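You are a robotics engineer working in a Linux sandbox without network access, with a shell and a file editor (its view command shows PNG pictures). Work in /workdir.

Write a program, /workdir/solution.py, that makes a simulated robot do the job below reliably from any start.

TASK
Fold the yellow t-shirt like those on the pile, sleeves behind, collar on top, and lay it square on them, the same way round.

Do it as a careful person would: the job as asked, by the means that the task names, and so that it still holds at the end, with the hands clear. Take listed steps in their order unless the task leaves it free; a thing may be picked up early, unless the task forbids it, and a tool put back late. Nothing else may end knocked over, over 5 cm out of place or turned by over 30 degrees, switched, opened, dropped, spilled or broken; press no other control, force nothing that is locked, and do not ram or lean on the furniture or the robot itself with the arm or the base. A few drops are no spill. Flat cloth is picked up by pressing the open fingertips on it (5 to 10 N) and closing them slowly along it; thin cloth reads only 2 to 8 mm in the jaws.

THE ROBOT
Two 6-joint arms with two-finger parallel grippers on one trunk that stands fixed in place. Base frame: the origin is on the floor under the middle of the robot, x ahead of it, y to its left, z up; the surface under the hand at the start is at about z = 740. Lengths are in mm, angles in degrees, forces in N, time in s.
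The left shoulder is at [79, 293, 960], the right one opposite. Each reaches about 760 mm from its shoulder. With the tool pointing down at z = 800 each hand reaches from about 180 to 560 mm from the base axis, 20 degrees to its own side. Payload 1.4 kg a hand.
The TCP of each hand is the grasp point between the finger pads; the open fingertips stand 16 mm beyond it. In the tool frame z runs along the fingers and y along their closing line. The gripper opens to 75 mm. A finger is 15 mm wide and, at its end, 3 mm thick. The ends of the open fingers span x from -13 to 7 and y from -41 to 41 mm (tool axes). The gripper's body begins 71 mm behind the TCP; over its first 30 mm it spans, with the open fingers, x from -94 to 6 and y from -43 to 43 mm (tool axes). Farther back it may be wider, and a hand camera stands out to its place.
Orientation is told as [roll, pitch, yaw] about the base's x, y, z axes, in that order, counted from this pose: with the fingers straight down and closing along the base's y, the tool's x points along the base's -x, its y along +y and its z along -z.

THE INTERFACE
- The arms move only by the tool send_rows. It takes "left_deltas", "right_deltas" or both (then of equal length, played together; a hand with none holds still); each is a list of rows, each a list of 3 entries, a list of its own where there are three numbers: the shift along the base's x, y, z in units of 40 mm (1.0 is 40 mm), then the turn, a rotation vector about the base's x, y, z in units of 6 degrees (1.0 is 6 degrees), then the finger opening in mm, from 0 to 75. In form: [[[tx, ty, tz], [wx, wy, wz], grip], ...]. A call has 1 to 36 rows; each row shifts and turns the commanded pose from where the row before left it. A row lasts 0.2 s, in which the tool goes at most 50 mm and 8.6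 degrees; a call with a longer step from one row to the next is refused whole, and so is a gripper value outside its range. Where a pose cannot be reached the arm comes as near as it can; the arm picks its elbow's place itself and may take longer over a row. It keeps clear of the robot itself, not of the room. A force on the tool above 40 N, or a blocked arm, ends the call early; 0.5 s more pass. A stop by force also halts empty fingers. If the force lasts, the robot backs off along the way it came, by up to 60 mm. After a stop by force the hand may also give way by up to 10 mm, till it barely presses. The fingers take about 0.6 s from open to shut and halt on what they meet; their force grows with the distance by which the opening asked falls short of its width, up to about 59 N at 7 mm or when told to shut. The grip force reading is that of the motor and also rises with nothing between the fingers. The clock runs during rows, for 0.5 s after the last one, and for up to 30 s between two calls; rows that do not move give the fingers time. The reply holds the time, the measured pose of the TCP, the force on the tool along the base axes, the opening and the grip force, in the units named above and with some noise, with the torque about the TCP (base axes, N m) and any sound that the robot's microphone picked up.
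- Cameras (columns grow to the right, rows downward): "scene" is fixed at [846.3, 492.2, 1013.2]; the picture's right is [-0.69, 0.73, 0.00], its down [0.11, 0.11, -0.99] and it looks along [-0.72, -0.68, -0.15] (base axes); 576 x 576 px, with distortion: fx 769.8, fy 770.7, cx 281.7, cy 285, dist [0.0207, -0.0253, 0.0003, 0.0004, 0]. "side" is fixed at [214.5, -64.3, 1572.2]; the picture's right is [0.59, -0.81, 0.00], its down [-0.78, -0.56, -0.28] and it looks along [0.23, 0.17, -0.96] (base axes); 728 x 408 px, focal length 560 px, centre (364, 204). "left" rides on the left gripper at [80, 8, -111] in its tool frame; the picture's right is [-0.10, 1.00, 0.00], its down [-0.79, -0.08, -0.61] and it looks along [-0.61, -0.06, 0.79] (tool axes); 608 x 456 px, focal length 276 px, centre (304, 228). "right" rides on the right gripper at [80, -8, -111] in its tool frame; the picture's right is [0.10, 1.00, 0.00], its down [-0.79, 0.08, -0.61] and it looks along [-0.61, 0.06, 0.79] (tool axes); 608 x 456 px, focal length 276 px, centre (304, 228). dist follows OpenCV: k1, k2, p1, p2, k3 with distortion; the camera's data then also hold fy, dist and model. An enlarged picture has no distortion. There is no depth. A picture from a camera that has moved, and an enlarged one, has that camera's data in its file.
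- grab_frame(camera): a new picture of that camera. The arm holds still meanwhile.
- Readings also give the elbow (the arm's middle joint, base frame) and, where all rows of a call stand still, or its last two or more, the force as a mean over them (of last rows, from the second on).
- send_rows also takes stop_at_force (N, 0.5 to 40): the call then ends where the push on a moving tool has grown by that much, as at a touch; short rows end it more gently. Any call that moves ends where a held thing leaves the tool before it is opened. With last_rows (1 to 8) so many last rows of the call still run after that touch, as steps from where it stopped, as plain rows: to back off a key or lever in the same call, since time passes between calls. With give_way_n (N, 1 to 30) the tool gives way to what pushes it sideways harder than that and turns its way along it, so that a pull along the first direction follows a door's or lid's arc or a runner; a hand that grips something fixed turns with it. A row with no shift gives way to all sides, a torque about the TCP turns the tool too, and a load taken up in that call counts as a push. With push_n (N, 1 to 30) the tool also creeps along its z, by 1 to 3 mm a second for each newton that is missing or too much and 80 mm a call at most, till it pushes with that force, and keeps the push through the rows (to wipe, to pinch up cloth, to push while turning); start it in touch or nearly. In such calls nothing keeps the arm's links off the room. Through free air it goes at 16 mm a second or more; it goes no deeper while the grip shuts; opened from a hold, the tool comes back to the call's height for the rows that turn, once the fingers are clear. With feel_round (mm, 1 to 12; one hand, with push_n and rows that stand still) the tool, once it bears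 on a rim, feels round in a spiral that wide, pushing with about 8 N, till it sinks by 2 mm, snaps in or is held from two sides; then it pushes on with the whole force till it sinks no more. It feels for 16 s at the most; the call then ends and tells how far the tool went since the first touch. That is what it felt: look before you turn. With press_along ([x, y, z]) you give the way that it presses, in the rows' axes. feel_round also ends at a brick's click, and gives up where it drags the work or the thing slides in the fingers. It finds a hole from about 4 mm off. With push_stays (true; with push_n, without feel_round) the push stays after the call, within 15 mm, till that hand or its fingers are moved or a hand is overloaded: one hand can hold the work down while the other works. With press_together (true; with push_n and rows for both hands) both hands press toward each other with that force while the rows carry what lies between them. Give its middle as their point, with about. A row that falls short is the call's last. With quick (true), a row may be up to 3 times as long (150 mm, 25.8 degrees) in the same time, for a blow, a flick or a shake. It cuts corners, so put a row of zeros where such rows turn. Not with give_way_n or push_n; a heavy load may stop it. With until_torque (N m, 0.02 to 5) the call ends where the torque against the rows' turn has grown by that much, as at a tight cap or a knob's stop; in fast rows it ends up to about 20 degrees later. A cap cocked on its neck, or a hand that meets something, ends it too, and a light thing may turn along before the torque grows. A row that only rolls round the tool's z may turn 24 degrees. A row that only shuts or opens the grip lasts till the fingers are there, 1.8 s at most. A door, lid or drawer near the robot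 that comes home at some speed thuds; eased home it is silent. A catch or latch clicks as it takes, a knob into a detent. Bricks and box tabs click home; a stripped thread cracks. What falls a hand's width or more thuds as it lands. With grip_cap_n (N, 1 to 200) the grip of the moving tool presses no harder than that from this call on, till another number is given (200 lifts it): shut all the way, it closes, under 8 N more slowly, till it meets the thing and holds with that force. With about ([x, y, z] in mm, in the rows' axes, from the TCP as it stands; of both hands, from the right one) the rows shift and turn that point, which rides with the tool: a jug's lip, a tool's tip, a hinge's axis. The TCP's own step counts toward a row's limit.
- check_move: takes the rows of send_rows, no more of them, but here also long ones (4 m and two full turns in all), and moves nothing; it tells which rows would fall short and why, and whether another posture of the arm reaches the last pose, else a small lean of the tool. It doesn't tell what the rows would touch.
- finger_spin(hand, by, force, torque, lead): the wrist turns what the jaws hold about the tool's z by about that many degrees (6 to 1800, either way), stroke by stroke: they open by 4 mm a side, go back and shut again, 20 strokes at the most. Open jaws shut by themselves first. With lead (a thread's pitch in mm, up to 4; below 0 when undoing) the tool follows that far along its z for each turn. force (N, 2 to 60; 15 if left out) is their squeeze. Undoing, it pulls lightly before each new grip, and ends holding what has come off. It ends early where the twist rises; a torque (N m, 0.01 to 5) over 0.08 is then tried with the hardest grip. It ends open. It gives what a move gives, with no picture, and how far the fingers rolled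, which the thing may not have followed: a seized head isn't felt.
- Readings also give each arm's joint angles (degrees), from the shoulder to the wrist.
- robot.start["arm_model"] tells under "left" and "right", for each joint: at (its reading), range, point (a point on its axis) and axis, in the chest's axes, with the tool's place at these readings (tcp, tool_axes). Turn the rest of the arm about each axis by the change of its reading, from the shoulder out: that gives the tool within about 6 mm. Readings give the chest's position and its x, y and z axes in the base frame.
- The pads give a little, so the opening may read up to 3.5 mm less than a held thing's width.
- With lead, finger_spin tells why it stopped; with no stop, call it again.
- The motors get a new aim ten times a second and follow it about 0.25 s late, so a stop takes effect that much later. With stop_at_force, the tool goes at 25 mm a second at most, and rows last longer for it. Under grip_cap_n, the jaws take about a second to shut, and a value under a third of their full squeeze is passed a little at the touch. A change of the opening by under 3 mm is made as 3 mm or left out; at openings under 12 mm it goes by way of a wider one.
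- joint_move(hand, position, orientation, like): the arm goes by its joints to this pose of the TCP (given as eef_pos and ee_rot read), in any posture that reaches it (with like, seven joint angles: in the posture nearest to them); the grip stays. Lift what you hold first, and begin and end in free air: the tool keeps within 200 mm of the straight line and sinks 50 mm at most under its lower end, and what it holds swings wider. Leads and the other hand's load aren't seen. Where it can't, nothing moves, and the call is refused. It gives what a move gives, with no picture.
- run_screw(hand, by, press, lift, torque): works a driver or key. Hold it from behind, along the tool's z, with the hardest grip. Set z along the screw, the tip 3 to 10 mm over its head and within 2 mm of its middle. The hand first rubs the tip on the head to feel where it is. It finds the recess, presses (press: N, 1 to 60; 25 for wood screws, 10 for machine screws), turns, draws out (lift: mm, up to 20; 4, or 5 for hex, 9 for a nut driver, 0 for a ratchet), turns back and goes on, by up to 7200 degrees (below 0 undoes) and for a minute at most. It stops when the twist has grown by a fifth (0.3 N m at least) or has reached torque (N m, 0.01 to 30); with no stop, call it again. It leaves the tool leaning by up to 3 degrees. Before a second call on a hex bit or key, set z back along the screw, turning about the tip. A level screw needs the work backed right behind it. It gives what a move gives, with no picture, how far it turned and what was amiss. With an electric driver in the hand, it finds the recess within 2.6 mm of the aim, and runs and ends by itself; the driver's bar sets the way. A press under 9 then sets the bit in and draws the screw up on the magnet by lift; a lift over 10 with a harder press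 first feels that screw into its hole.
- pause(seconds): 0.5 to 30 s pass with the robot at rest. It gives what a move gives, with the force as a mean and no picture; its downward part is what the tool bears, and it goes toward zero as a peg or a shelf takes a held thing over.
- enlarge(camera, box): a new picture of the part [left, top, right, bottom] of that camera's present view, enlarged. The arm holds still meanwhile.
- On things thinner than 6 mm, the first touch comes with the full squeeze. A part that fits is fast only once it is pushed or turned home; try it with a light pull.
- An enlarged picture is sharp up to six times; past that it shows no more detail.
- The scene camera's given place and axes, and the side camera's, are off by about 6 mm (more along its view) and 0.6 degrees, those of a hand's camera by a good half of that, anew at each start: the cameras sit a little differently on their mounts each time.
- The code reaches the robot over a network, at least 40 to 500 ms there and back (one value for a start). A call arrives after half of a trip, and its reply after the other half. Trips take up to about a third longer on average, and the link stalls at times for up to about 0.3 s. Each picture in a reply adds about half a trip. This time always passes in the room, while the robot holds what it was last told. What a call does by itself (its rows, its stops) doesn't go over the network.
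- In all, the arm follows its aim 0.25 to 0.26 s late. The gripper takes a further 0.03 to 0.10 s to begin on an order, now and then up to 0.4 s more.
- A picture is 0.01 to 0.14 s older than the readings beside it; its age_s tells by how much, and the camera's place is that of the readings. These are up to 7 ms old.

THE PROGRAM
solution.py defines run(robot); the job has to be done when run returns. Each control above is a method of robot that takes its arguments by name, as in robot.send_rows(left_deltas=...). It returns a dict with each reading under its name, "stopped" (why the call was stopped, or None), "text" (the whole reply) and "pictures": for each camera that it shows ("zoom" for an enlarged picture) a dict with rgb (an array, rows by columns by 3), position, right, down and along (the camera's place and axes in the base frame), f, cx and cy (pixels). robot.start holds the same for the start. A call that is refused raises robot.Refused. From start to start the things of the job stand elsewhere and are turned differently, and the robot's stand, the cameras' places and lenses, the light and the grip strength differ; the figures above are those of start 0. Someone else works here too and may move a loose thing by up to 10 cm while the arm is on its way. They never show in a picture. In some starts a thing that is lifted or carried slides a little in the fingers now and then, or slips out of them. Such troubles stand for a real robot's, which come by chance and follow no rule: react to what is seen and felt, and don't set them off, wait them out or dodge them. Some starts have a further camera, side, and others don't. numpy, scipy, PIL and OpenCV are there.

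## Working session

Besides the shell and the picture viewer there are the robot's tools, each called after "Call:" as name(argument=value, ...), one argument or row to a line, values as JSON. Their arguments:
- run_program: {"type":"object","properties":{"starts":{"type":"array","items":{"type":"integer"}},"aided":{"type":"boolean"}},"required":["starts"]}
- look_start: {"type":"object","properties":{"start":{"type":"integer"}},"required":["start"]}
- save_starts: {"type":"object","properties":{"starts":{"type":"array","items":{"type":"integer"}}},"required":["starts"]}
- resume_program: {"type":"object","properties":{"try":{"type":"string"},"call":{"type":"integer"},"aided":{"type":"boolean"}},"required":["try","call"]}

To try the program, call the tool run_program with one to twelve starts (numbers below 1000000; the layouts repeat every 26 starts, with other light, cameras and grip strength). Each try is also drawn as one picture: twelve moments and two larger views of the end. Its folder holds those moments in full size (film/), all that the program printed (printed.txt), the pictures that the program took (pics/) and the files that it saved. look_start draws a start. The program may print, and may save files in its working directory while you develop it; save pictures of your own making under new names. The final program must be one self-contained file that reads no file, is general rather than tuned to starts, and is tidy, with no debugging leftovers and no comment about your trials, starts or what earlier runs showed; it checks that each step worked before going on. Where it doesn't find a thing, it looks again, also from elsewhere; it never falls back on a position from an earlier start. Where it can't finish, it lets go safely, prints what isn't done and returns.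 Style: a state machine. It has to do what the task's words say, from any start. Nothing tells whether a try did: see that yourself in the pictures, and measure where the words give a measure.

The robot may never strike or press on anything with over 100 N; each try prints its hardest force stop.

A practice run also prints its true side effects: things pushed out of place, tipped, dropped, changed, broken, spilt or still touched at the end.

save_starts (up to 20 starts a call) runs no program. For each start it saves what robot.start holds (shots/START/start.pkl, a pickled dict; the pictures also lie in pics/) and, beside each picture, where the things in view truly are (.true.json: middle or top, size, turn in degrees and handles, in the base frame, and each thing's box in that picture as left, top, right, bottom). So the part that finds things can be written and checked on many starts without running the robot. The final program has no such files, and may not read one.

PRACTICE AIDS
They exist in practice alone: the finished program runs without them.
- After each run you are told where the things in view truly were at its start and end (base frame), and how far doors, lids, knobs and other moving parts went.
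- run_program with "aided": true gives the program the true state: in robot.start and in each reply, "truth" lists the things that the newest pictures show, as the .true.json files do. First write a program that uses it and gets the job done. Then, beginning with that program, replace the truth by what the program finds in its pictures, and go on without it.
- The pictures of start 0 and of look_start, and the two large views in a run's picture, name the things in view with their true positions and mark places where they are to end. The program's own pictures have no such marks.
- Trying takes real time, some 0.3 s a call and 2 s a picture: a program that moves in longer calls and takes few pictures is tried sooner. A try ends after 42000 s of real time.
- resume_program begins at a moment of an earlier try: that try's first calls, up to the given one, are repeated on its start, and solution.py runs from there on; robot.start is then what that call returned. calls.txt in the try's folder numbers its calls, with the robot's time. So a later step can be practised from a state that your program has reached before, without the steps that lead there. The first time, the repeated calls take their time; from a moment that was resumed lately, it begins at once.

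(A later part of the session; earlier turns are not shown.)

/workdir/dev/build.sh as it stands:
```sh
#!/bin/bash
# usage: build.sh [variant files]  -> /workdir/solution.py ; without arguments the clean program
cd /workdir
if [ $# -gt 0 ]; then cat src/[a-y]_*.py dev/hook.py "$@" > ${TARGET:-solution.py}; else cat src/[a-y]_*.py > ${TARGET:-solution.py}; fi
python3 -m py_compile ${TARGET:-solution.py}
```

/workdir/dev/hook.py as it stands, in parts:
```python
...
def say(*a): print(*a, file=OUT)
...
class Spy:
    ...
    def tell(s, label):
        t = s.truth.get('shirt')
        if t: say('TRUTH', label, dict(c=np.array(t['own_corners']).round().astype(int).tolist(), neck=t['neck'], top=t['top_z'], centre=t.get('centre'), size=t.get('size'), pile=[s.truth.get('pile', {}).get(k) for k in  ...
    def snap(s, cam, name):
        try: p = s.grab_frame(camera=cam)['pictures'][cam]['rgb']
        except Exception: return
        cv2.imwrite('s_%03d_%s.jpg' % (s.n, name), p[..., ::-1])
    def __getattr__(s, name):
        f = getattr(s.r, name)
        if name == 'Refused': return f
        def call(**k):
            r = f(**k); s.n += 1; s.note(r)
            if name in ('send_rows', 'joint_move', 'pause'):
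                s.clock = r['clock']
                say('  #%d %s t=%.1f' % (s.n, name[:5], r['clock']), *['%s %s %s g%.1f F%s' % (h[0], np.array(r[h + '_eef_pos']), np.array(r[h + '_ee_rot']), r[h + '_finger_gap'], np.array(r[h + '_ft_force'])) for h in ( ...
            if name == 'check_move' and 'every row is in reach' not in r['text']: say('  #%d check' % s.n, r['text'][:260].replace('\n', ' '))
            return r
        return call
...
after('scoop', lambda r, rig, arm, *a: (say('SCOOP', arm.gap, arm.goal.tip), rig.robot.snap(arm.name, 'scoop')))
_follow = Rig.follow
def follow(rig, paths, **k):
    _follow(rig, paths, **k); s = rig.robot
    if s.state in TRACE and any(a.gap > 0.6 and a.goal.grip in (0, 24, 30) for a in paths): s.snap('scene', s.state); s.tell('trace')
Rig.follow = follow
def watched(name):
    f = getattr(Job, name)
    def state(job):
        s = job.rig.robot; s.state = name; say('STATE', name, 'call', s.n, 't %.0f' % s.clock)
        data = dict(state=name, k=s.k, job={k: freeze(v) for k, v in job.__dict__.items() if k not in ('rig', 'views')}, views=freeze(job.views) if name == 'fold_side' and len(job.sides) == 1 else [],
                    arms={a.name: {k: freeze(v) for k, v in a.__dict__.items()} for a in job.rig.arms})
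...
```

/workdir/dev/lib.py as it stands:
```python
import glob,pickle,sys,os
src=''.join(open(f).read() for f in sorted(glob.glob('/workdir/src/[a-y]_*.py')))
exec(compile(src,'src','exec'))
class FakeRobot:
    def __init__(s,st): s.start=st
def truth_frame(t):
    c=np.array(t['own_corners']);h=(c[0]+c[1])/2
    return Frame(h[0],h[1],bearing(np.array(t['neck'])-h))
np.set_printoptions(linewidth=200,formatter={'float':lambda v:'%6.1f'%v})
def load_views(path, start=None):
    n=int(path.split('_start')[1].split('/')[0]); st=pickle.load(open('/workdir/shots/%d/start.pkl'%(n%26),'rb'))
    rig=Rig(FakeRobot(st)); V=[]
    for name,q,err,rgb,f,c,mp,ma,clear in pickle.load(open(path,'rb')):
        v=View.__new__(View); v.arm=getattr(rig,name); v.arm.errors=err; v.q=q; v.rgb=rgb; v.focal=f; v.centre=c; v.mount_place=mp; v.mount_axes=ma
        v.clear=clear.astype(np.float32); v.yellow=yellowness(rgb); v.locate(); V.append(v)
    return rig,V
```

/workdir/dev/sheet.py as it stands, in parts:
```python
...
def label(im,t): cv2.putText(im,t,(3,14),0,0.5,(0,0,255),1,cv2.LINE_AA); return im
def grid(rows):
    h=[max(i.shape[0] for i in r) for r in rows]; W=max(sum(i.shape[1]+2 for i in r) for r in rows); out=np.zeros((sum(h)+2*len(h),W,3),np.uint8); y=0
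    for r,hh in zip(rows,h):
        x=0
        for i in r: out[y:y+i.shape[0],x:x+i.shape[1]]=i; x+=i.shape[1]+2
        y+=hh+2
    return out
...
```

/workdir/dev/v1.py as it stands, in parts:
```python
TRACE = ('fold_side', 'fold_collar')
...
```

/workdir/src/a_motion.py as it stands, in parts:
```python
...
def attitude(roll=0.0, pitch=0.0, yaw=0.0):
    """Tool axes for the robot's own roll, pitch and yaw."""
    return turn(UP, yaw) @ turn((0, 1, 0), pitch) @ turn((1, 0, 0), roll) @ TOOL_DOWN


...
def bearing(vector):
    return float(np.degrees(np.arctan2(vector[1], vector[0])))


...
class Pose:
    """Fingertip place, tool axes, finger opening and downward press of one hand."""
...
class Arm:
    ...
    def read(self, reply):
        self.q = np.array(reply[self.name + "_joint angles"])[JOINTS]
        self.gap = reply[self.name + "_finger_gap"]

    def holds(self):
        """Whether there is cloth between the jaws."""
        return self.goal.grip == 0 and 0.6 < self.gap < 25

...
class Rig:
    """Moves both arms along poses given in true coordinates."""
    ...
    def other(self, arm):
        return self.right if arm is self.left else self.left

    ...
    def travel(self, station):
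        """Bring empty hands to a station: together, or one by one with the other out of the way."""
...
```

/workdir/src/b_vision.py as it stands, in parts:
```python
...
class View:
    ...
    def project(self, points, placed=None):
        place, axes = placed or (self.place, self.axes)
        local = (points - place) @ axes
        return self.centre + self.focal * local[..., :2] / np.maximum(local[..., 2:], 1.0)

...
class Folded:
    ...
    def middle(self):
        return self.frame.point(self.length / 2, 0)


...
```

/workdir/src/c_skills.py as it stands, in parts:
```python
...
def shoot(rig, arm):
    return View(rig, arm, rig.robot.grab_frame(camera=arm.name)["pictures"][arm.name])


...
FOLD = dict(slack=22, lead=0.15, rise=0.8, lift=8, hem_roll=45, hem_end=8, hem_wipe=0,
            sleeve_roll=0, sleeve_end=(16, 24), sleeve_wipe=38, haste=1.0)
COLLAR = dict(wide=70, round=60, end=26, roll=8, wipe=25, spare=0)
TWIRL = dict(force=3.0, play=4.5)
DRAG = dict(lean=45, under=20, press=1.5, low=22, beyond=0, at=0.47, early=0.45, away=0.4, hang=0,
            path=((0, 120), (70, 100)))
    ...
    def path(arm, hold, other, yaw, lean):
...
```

```bash
cd /workdir && sed -i '/^    floor = arm.pose().tip$/d' src/c_skills.py && python3 - <<'E'
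s=open('dev/hook.py').read()
s=s.replace("""def follow(rig, paths, **k):
    _follow(rig, paths, **k); s = rig.robot
""","""def follow(rig, paths, **k):
    s = rig.robot
    if s.state == 'lay_on' and 'lay_on' in TRACE and any(a.holds() for a in paths) and type(s.r).__name__ != 'Dry':
        (a, path), = paths.items(); n = len(path); cuts = [0] + ([int(n * f) for f in (.33, .58, .8)] if n > 12 else [3]) + [n]
        for i, j in zip(cuts, cuts[1:]):
            _follow(rig, {a: path[i:j]}, **k); s.zoom(rig, rig.other(a), 'obs'); s.snap(a.name, 'own'); s.tell('trace')
        return
    _follow(rig, paths, **k)
""")
s=s.replace("    if s.state in TRACE and any(","    if s.state in TRACE and s.state != 'lay_on' and any(")
s=s.replace("    def __getattr__(s, name):","""    def zoom(s, rig, arm, name):
        x, y = s.box; p = s.enlarge(camera=arm.name, box=[x - 90, y - 70, x + 90, y + 70])['pictures']['zoom']['rgb']
        cv2.imwrite('s_%03d_%s.jpg' % (s.n, name), p[::-1, ::-1, ::-1])
    def __getattr__(s, name):""")
s=s.replace("_follow = Rig.follow","""_draw = draw_onto
def drawing(rig, arm, package, pile, top):
    if 'lay_on' in TRACE:
        o = rig.other(arm); m = pile.middle(); tip = np.array([np.clip(m[0] - 60, 260, 380), max(m[1] + 430, 70), 935])
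        rig.travel({o: Pose(tip, attitude(0, -28, bearing(m - tip)), 0)})
        x, y = shoot(rig, o).project(np.r_[m[:2], top + 45]); rig.robot.box = int(np.clip(x, 90, 518)), int(np.clip(y, 70, 386))
    _draw(rig, arm, package, pile, top); say('NOTE shift, held, along', np.array(draw_onto.note))
draw_onto = drawing
_follow = Rig.follow""")
open('dev/hook.py','w').write(s)
open('dev/v2.py','w').write('''TRACE = ('lay_on',)
def variant(k):
    k %= 12
    DRAG.update(path=[((0, 95), (80, 80)), ((0, 120), (55, 100)), ((5, 145), (40, 115), (90, 65)), ((0, 165), (25, 130), (80, 75))][k % 4], press=(1.5, 0.7, 3)[k % 3], hang=(0, 20)[k in (6, 7, 11)])
    FOLD.update(haste=(1.0, 1.6)[k // 2 % 2])
    say(FOLD, COLLAR, TWIRL, DRAG)
''')
E
dev/build.sh dev/v2.py && (for n in 1581 1595 1634 1657 1687 1743 1774 1864; do python3 dev/dry.py $n 2>&1 | tail -4 & done; wait); nproc; cat /tmp/dry/000_start1581/out.txt | grep -v '^  #' | tail -12 | cut -c1-200
```

```text
The shirt lies folded on the pile.
dry 1743 sim 252 s, real 48 s
The shirt lies folded on the pile.
dry 1581 sim 253 s, real 49 s
The shirt lies folded on the pile.
dry 1634 sim 252 s, real 49 s
The shirt lies folded on the pile.
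dry 1657 sim 254 s, real 50 s
The shirt lies folded on the pile.
dry 1774 sim 252 s, real 50 s
The shirt lies folded on the pile.
dry 1864 sim 270 s, real 51 s
The shirt lies folded on the pile.
dry 1595 sim 275 s, real 51 s
The shirt lies folded on the pile.
dry 1687 sim 276 s, real 52 s
2
PACKAGE [432.7 -272.4] -0.1 L 223 W 182 neck 1 like 2.2
STATE line_up call 173 t 180
STATE check_pile call 173 t 180
PILE [403.9 -556.6] -6.0 L 219 W 182 neck 0 like 2.4 801.8602530085586
STATE lay_on call 185 t 190
SCOOP 7 [425.9 -323.9 761.8]
NOTE shift, held, along [2.0 54.8 107.0]
STATE inspect call 201 t 215
OVERHANG [1.0 2.7 -8.0 18.0]
STATE inspect call 227 t 241
OVERHANG [3.0 1.2 -2.0 4.0]
STATE finish call 239 t 251
```

Call:
run_program(
  starts=[1581,1595,1634,1657,1687,1706,1740,1743,1774,1805,1834,1864],
  aided=true,
)

```text
start 1581: the program ran to its end; ended at 277 s after 262 calls; force stops 0; side effects: none; picture: runs/024_start1581/film.png
truly, at the start (base frame, mm): yellow t-shirt middle [533.0, -136.0, 742.0], its own corners (two of the hem, then the upper outer ends) [[299.0, -299.0, 742.0], [305.0, 34.0, 742.0], [651.0, 114.0, 742.0], [644.0, -390.0, 743.0]], the middle of its top edge [736.0, -140.0, 742.0], 100% lying open; folded yellow t-shirt middle [405.0, -557.0, 792.0], turned -96.0 degrees; folded yellow t-shirt middle [408.0, -568.0, 771.0], turned -95.0 degrees; folded yellow t-shirt middle [414.0, -564.0, 750.0], turned -98.0 degrees
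truly, at the end (base frame, mm): yellow t-shirt middle [395.0, -513.0, 802.0], its own corners (two of the hem, then the upper outer ends) [[480.0, -466.0, 798.0], [452.0, -577.0, 817.0], [435.0, -508.0, 807.0], [403.0, -483.0, 804.0]], the middle of its top edge [467.0, -523.0, 804.0], 25% lying open; folded yellow t-shirt middle [408.0, -568.0, 771.0], turned -95.0 degrees; folded yellow t-shirt middle [404.0, -576.0, 792.0], turned -91.0 degrees; folded yellow t-shirt middle [414.0, -564.0, 750.0], turned -98.0 degrees
Trouble in fold_collar: right hand out of reach, approached as far as the arm can: row 8 (row 8: the arm would meet the other arm; short by 3.0 mm and 0.0 degrees)
The shirt lies folded on the pile.

start 1595: the program ran to its end; ended at 304 s after 208 calls; force stops 0; side effects: none; picture: runs/024_start1595/film.png
truly, at the start (base frame, mm): yellow t-shirt middle [453.0, 81.0, 742.0], its own corners (two of the hem, then the upper outer ends) [[289.0, -152.0, 742.0], [179.0, 163.0, 742.0], [479.0, 357.0, 743.0], [644.0, -120.0, 743.0]], the middle of its top edge [644.0, 148.0, 742.0], 100% lying open; folded yellow t-shirt middle [415.0, -348.0, 792.0], turned -107.0 degrees; folded yellow t-shirt middle [415.0, -359.0, 771.0], turned -106.0 degrees; folded yellow t-shirt middle [422.0, -353.0, 750.0], turned -108.0 degrees
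truly, at the end (base frame, mm): yellow t-shirt middle [465.0, 13.0, 748.0], its own corners (two of the hem, then the upper outer ends) [[256.0, -76.0, 752.0], [252.0, 31.0, 762.0], [554.0, -1.0, 767.0], [563.0, 49.0, 759.0]], the middle of its top edge [657.0, 50.0, 742.0], 54% lying open; folded yellow t-shirt middle [415.0, -348.0, 792.0], turned -107.0 degrees; folded yellow t-shirt middle [415.0, -359.0, 771.0], turned -106.0 degrees; folded yellow t-shirt middle [422.0, -353.0, 750.0], turned -108.0 degrees
Trouble in fold_collar: the right hand does not reach [689.0 5.0 735.0]
Trouble in fold_collar: the fingers do not get hold of the cloth
Trouble in fold_collar: the fingers do not get hold of the cloth
Not done: the shirt is not folded.

start 1634: the program ran to its end; ended at 556 s after 362 calls; force stops 0; side effects: none; picture: runs/024_start1634/film.png
truly, at the start (base frame, mm): yellow t-shirt middle [418.0, 43.0, 742.0], its own corners (two of the hem, then the upper outer ends) [[196.0, -136.0, 742.0], [178.0, 197.0, 742.0], [519.0, 302.0, 743.0], [547.0, -202.0, 743.0]], the middle of its top edge [621.0, 55.0, 742.0], 100% lying open; folded yellow t-shirt middle [481.0, -471.0, 792.0], turned -107.0 degrees; folded yellow t-shirt middle [482.0, -482.0, 771.0], turned -106.0 degrees
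truly, at the end (base frame, mm): yellow t-shirt middle [479.0, -434.0, 801.0], its own corners (two of the hem, then the upper outer ends) [[603.0, -380.0, 752.0], [536.0, -525.0, 810.0], [464.0, -407.0, 809.0], [495.0, -385.0, 790.0]], the middle of its top edge [564.0, -483.0, 805.0], 27% lying open; folded yellow t-shirt middle [478.0, -481.0, 792.0], turned -106.0 degrees; folded yellow t-shirt middle [481.0, -482.0, 771.0], turned -106.0 degrees; folded yellow t-shirt middle [488.0, -476.0, 750.0], turned -108.0 degrees
Trouble in fold_side: right hand out of reach, approached as far as the arm can: row 8 (row 8: the arm would meet the robot's body; short by 7.0 mm and 1.0 degrees)
Trouble in fold_side: right hand out of reach, approached as far as the arm can: row 6 (row 6: the arm would meet the robot's body; short by 8.0 mm and 1.0 degrees)
Not done: the folded shirt does not lie square on the pile.

start 1657: the program ran to its end; ended at 318 s after 278 calls; force stops 0; side effects: none; picture: runs/024_start1657/film.png
truly, at the start (base frame, mm): yellow t-shirt middle [496.0, -42.0, 742.0], its own corners (two of the hem, then the upper outer ends) [[243.0, -173.0, 742.0], [291.0, 156.0, 742.0], [646.0, 191.0, 743.0], [573.0, -308.0, 743.0]], the middle of its top edge [697.0, -71.0, 742.0], 100% lying open
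truly, at the end (base frame, mm): yellow t-shirt middle [477.0, -555.0, 803.0], its own corners (two of the hem, then the upper outer ends) [[541.0, -431.0, 742.0], [543.0, -616.0, 807.0], [511.0, -545.0, 817.0], [488.0, -446.0, 774.0]], the middle of its top edge [534.0, -552.0, 808.0], 29% lying open; folded yellow t-shirt middle [491.0, -581.0, 792.0], turned -74.0 degrees; folded yellow t-shirt middle [497.0, -585.0, 771.0], turned -73.0 degrees; folded yellow t-shirt middle [501.0, -575.0, 750.0], turned -76.0 degrees
Not done: the folded shirt does not lie square on the pile.

start 1687: the program ran to its end; ended at 527 s after 327 calls; force stops 0; side effects: none; picture: runs/024_start1687/film.png
truly, at the start (base frame, mm): yellow t-shirt middle [487.0, -98.0, 742.0], its own corners (two of the hem, then the upper outer ends) [[237.0, -235.0, 742.0], [277.0, 95.0, 742.0], [631.0, 139.0, 743.0], [571.0, -362.0, 743.0]], the middle of its top edge [688.0, -122.0, 742.0], 100% lying open; folded yellow t-shirt middle [507.0, -489.0, 792.0], turned -118.0 degrees; folded yellow t-shirt middle [504.0, -492.0, 771.0], turned -117.0 degrees; folded yellow t-shirt middle [512.0, -490.0, 750.0], turned -120.0 degrees
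truly, at the end (base frame, mm): yellow t-shirt middle [499.0, -468.0, 809.0], its own corners (two of the hem, then the upper outer ends) [[588.0, -440.0, 803.0], [532.0, -546.0, 812.0], [532.0, -457.0, 807.0], [514.0, -477.0, 814.0]], the middle of its top edge [597.0, -539.0, 804.0], 31% lying open; folded yellow t-shirt middle [497.0, -509.0, 792.0], turned -114.0 degrees; folded yellow t-shirt middle [504.0, -493.0, 771.0], turned -117.0 degrees; folded yellow t-shirt middle [512.0, -490.0, 750.0], turned -120.0 degrees
Trouble in lay_on: the jaws do not hold all layers of the shirt
The shirt lies folded on the pile.

start 1706: the program ran to its end; ended at 369 s after 306 calls; force stops 1, the hardest at 40 N; side effects: none; picture: runs/024_start1706/film.png
truly, at the start (base frame, mm): yellow t-shirt middle [520.0, 83.0, 742.0], its own corners (two of the hem, then the upper outer ends) [[281.0, -73.0, 742.0], [297.0, 260.0, 742.0], [646.0, 330.0, 743.0], [623.0, -175.0, 743.0]], the middle of its top edge [723.0, 73.0, 742.0], 100% lying open; folded yellow t-shirt middle [421.0, -392.0, 792.0], turned -121.0 degrees; folded yellow t-shirt middle [418.0, -396.0, 771.0], turned -120.0 degrees; folded yellow t-shirt middle [426.0, -394.0, 750.0], turned -122.0 degrees
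truly, at the end (base frame, mm): yellow t-shirt middle [540.0, -151.0, 751.0], its own corners (two of the hem, then the upper outer ends) [[631.0, -154.0, 749.0], [584.0, -231.0, 749.0], [542.0, -181.0, 745.0], [545.0, -207.0, 753.0]], the middle of its top edge [641.0, -213.0, 742.0], 30% lying open; folded yellow t-shirt middle [411.0, -401.0, 792.0], turned -120.0 degrees; folded yellow t-shirt middle [417.0, -397.0, 771.0], turned -120.0 degrees; folded yellow t-shirt middle [425.0, -394.0, 750.0], turned -122.0 degrees
Trouble in lay_on: the jaws do not hold all layers of the shirt
Trouble in lay_on: the jaws do not hold all layers of the shirt
Trouble in lay_on: stopped in row 2 (right hand): the force on the tool passed its limit at 40 N (the readings are from after the stop); the commanded pose is now the measured one
Not done: the folded shirt is not on the pile.

start 1740: the program ran to its end; ended at 530 s after 357 calls; force stops 0; side effects: none; picture: runs/024_start1740/film.png
truly, at the start (base frame, mm): yellow t-shirt middle [505.0, 106.0, 742.0], its own corners (two of the hem, then the upper outer ends) [[291.0, -83.0, 742.0], [258.0, 248.0, 742.0], [594.0, 368.0, 743.0], [644.0, -134.0, 743.0]], the middle of its top edge [707.0, 126.0, 742.0], 100% lying open; folded yellow t-shirt middle [475.0, -348.0, 792.0], turned -101.0 degrees; folded yellow t-shirt middle [477.0, -363.0, 771.0], turned -100.0 degrees; folded yellow t-shirt middle [483.0, -356.0, 750.0], turned -102.0 degrees
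truly, at the end (base frame, mm): yellow t-shirt middle [504.0, -80.0, 752.0], its own corners (two of the hem, then the upper outer ends) [[612.0, -15.0, 752.0], [589.0, -142.0, 751.0], [524.0, -59.0, 746.0], [495.0, -95.0, 749.0]], the middle of its top edge [614.0, -84.0, 749.0], 30% lying open; folded yellow t-shirt middle [475.0, -348.0, 792.0], turned -101.0 degrees; folded yellow t-shirt middle [477.0, -363.0, 771.0], turned -100.0 degrees; folded yellow t-shirt middle [483.0, -357.0, 750.0], turned -102.0 degrees
Trouble in fold_side: the shirt is no longer where it was
Trouble in fold_side: the shirt is no longer where it was
Trouble in lay_on: the jaws do not hold all layers of the shirt
Trouble in lay_on: the jaws do not hold all layers of the shirt
Trouble in lay_on: the jaws do not hold all layers of the shirt
Not done: the folded shirt is not on the pile.

start 1743: the program ran to its end; ended at 344 s after 278 calls; force stops 0; side effects: none; picture: runs/024_start1743/film.png
truly, at the start (base frame, mm): yellow t-shirt middle [446.0, 56.0, 742.0], its own corners (two of the hem, then the upper outer ends) [[226.0, -126.0, 742.0], [204.0, 206.0, 742.0], [544.0, 315.0, 743.0], [577.0, -189.0, 743.0]], the middle of its top edge [648.0, 69.0, 742.0], 100% lying open; folded yellow t-shirt middle [297.0, -368.0, 792.0], turned -99.0 degrees; folded yellow t-shirt middle [299.0, -382.0, 771.0], turned -98.0 degrees; folded yellow t-shirt middle [305.0, -378.0, 750.0], turned -101.0 degrees
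truly, at the end (base frame, mm): yellow t-shirt middle [285.0, -352.0, 812.0], its own corners (two of the hem, then the upper outer ends) [[379.0, -240.0, 743.0], [341.0, -415.0, 816.0], [313.0, -322.0, 807.0], [300.0, -410.0, 823.0]], the middle of its top edge [364.0, -374.0, 806.0], 28% lying open; folded yellow t-shirt middle [297.0, -369.0, 792.0], turned -99.0 degrees; folded yellow t-shirt middle [299.0, -382.0, 771.0], turned -98.0 degrees; folded yellow t-shirt middle [305.0, -378.0, 750.0], turned -101.0 degrees
Not done: the folded shirt does not lie square on the pile.

start 1774: the program ran to its end; ended at 508 s after 322 calls; force stops 0; side effects: none; picture: runs/024_start1774/film.png
truly, at the start (base frame, mm): yellow t-shirt middle [476.0, 107.0, 742.0], its own corners (two of the hem, then the upper outer ends) [[298.0, -116.0, 742.0], [208.0, 204.0, 742.0], [517.0, 381.0, 743.0], [655.0, -105.0, 743.0]], the middle of its top edge [671.0, 162.0, 742.0], 100% lying open; folded yellow t-shirt middle [319.0, -292.0, 792.0], turned -79.0 degrees; folded yellow t-shirt middle [325.0, -293.0, 771.0], turned -78.0 degrees; folded yellow t-shirt middle [329.0, -286.0, 750.0], turned -81.0 degrees
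truly, at the end (base frame, mm): yellow t-shirt middle [304.0, -278.0, 816.0], its own corners (two of the hem, then the upper outer ends) [[383.0, -203.0, 812.0], [394.0, -312.0, 813.0], [298.0, -276.0, 807.0], [273.0, -295.0, 815.0]], the middle of its top edge [415.0, -268.0, 797.0], 29% lying open; folded yellow t-shirt middle [299.0, -246.0, 792.0], turned -96.0 degrees; folded yellow t-shirt middle [324.0, -302.0, 771.0], turned -79.0 degrees; folded yellow t-shirt middle [328.0, -293.0, 750.0], turned -81.0 degrees
Trouble in lay_on: the jaws do not hold all layers of the shirt
Not done: the folded shirt does not lie square on the pile.

start 1805: the program ran to its end; ended at 337 s after 283 calls; force stops 0; side effects: none; picture: runs/024_start1805/film.png
truly, at the start (base frame, mm): yellow t-shirt middle [465.0, 112.0, 742.0], its own corners (two of the hem, then the upper outer ends) [[192.0, 28.0, 742.0], [298.0, 344.0, 742.0], [654.0, 315.0, 743.0], [493.0, -164.0, 743.0]], the middle of its top edge [657.0, 48.0, 742.0], 100% lying open; folded yellow t-shirt middle [384.0, -370.0, 792.0], turned -81.0 degrees; folded yellow t-shirt middle [390.0, -371.0, 771.0], turned -79.0 degrees; folded yellow t-shirt middle [395.0, -364.0, 750.0], turned -82.0 degrees
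truly, at the end (base frame, mm): yellow t-shirt middle [368.0, -341.0, 804.0], its own corners (two of the hem, then the upper outer ends) [[432.0, -251.0, 753.0], [443.0, -397.0, 820.0], [373.0, -348.0, 807.0], [381.0, -289.0, 806.0]], the middle of its top edge [466.0, -338.0, 804.0], 28% lying open; folded yellow t-shirt middle [386.0, -386.0, 792.0], turned -79.0 degrees; folded yellow t-shirt middle [390.0, -371.0, 771.0], turned -79.0 degrees; folded yellow t-shirt middle [395.0, -364.0, 750.0], turned -82.0 degrees
Not done: the folded shirt does not lie square on the pile.

start 1834: the program ran to its end; ended at 409 s after 342 calls; force stops 0; side effects: none; picture: runs/024_start1834/film.png
truly, at the start (base frame, mm): yellow t-shirt middle [513.0, 156.0, 742.0], its own corners (two of the hem, then the upper outer ends) [[299.0, -33.0, 742.0], [266.0, 298.0, 742.0], [602.0, 418.0, 743.0], [652.0, -84.0, 743.0]], the middle of its top edge [715.0, 176.0, 742.0], 100% lying open; folded yellow t-shirt middle [519.0, -360.0, 792.0], turned -97.0 degrees; folded yellow t-shirt middle [522.0, -372.0, 771.0], turned -95.0 degrees; folded yellow t-shirt middle [528.0, -368.0, 750.0], turned -98.0 degrees
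truly, at the end (base frame, mm): yellow t-shirt middle [505.0, -345.0, 811.0], its own corners (two of the hem, then the upper outer ends) [[624.0, -228.0, 742.0], [574.0, -423.0, 817.0], [517.0, -325.0, 807.0], [515.0, -402.0, 816.0]], the middle of its top edge [605.0, -389.0, 804.0], 29% lying open; folded yellow t-shirt middle [517.0, -364.0, 792.0], turned -98.0 degrees; folded yellow t-shirt middle [522.0, -372.0, 771.0], turned -96.0 degrees; folded yellow t-shirt middle [528.0, -369.0, 750.0], turned -98.0 degrees
Trouble in lay_on: the jaws do not hold all layers of the shirt
The shirt lies folded on the pile.

start 1864: the program ran to its end; ended at 327 s after 308 calls; force stops 0; side effects: none; picture: runs/024_start1864/film.png
truly, at the start (base frame, mm): yellow t-shirt middle [536.0, 106.0, 742.0], its own corners (two of the hem, then the upper outer ends) [[315.0, -74.0, 742.0], [295.0, 258.0, 742.0], [636.0, 364.0, 743.0], [666.0, -139.0, 743.0]], the middle of its top edge [738.0, 118.0, 742.0], 100% lying open; folded yellow t-shirt middle [435.0, -304.0, 792.0], turned -106.0 degrees; folded yellow t-shirt middle [435.0, -315.0, 771.0], turned -105.0 degrees; folded yellow t-shirt middle [442.0, -309.0, 750.0], turned -108.0 degrees
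truly, at the end (base frame, mm): yellow t-shirt middle [421.0, -290.0, 811.0], its own corners (two of the hem, then the upper outer ends) [[542.0, -203.0, 742.0], [465.0, -346.0, 804.0], [460.0, -262.0, 814.0], [426.0, -354.0, 819.0]], the middle of its top edge [503.0, -321.0, 804.0], 28% lying open; folded yellow t-shirt middle [429.0, -313.0, 792.0], turned -107.0 degrees; folded yellow t-shirt middle [435.0, -316.0, 771.0], turned -105.0 degrees; folded yellow t-shirt middle [442.0, -309.0, 750.0], turned -108.0 degrees
Not done: the folded shirt does not lie square on the pile.
```

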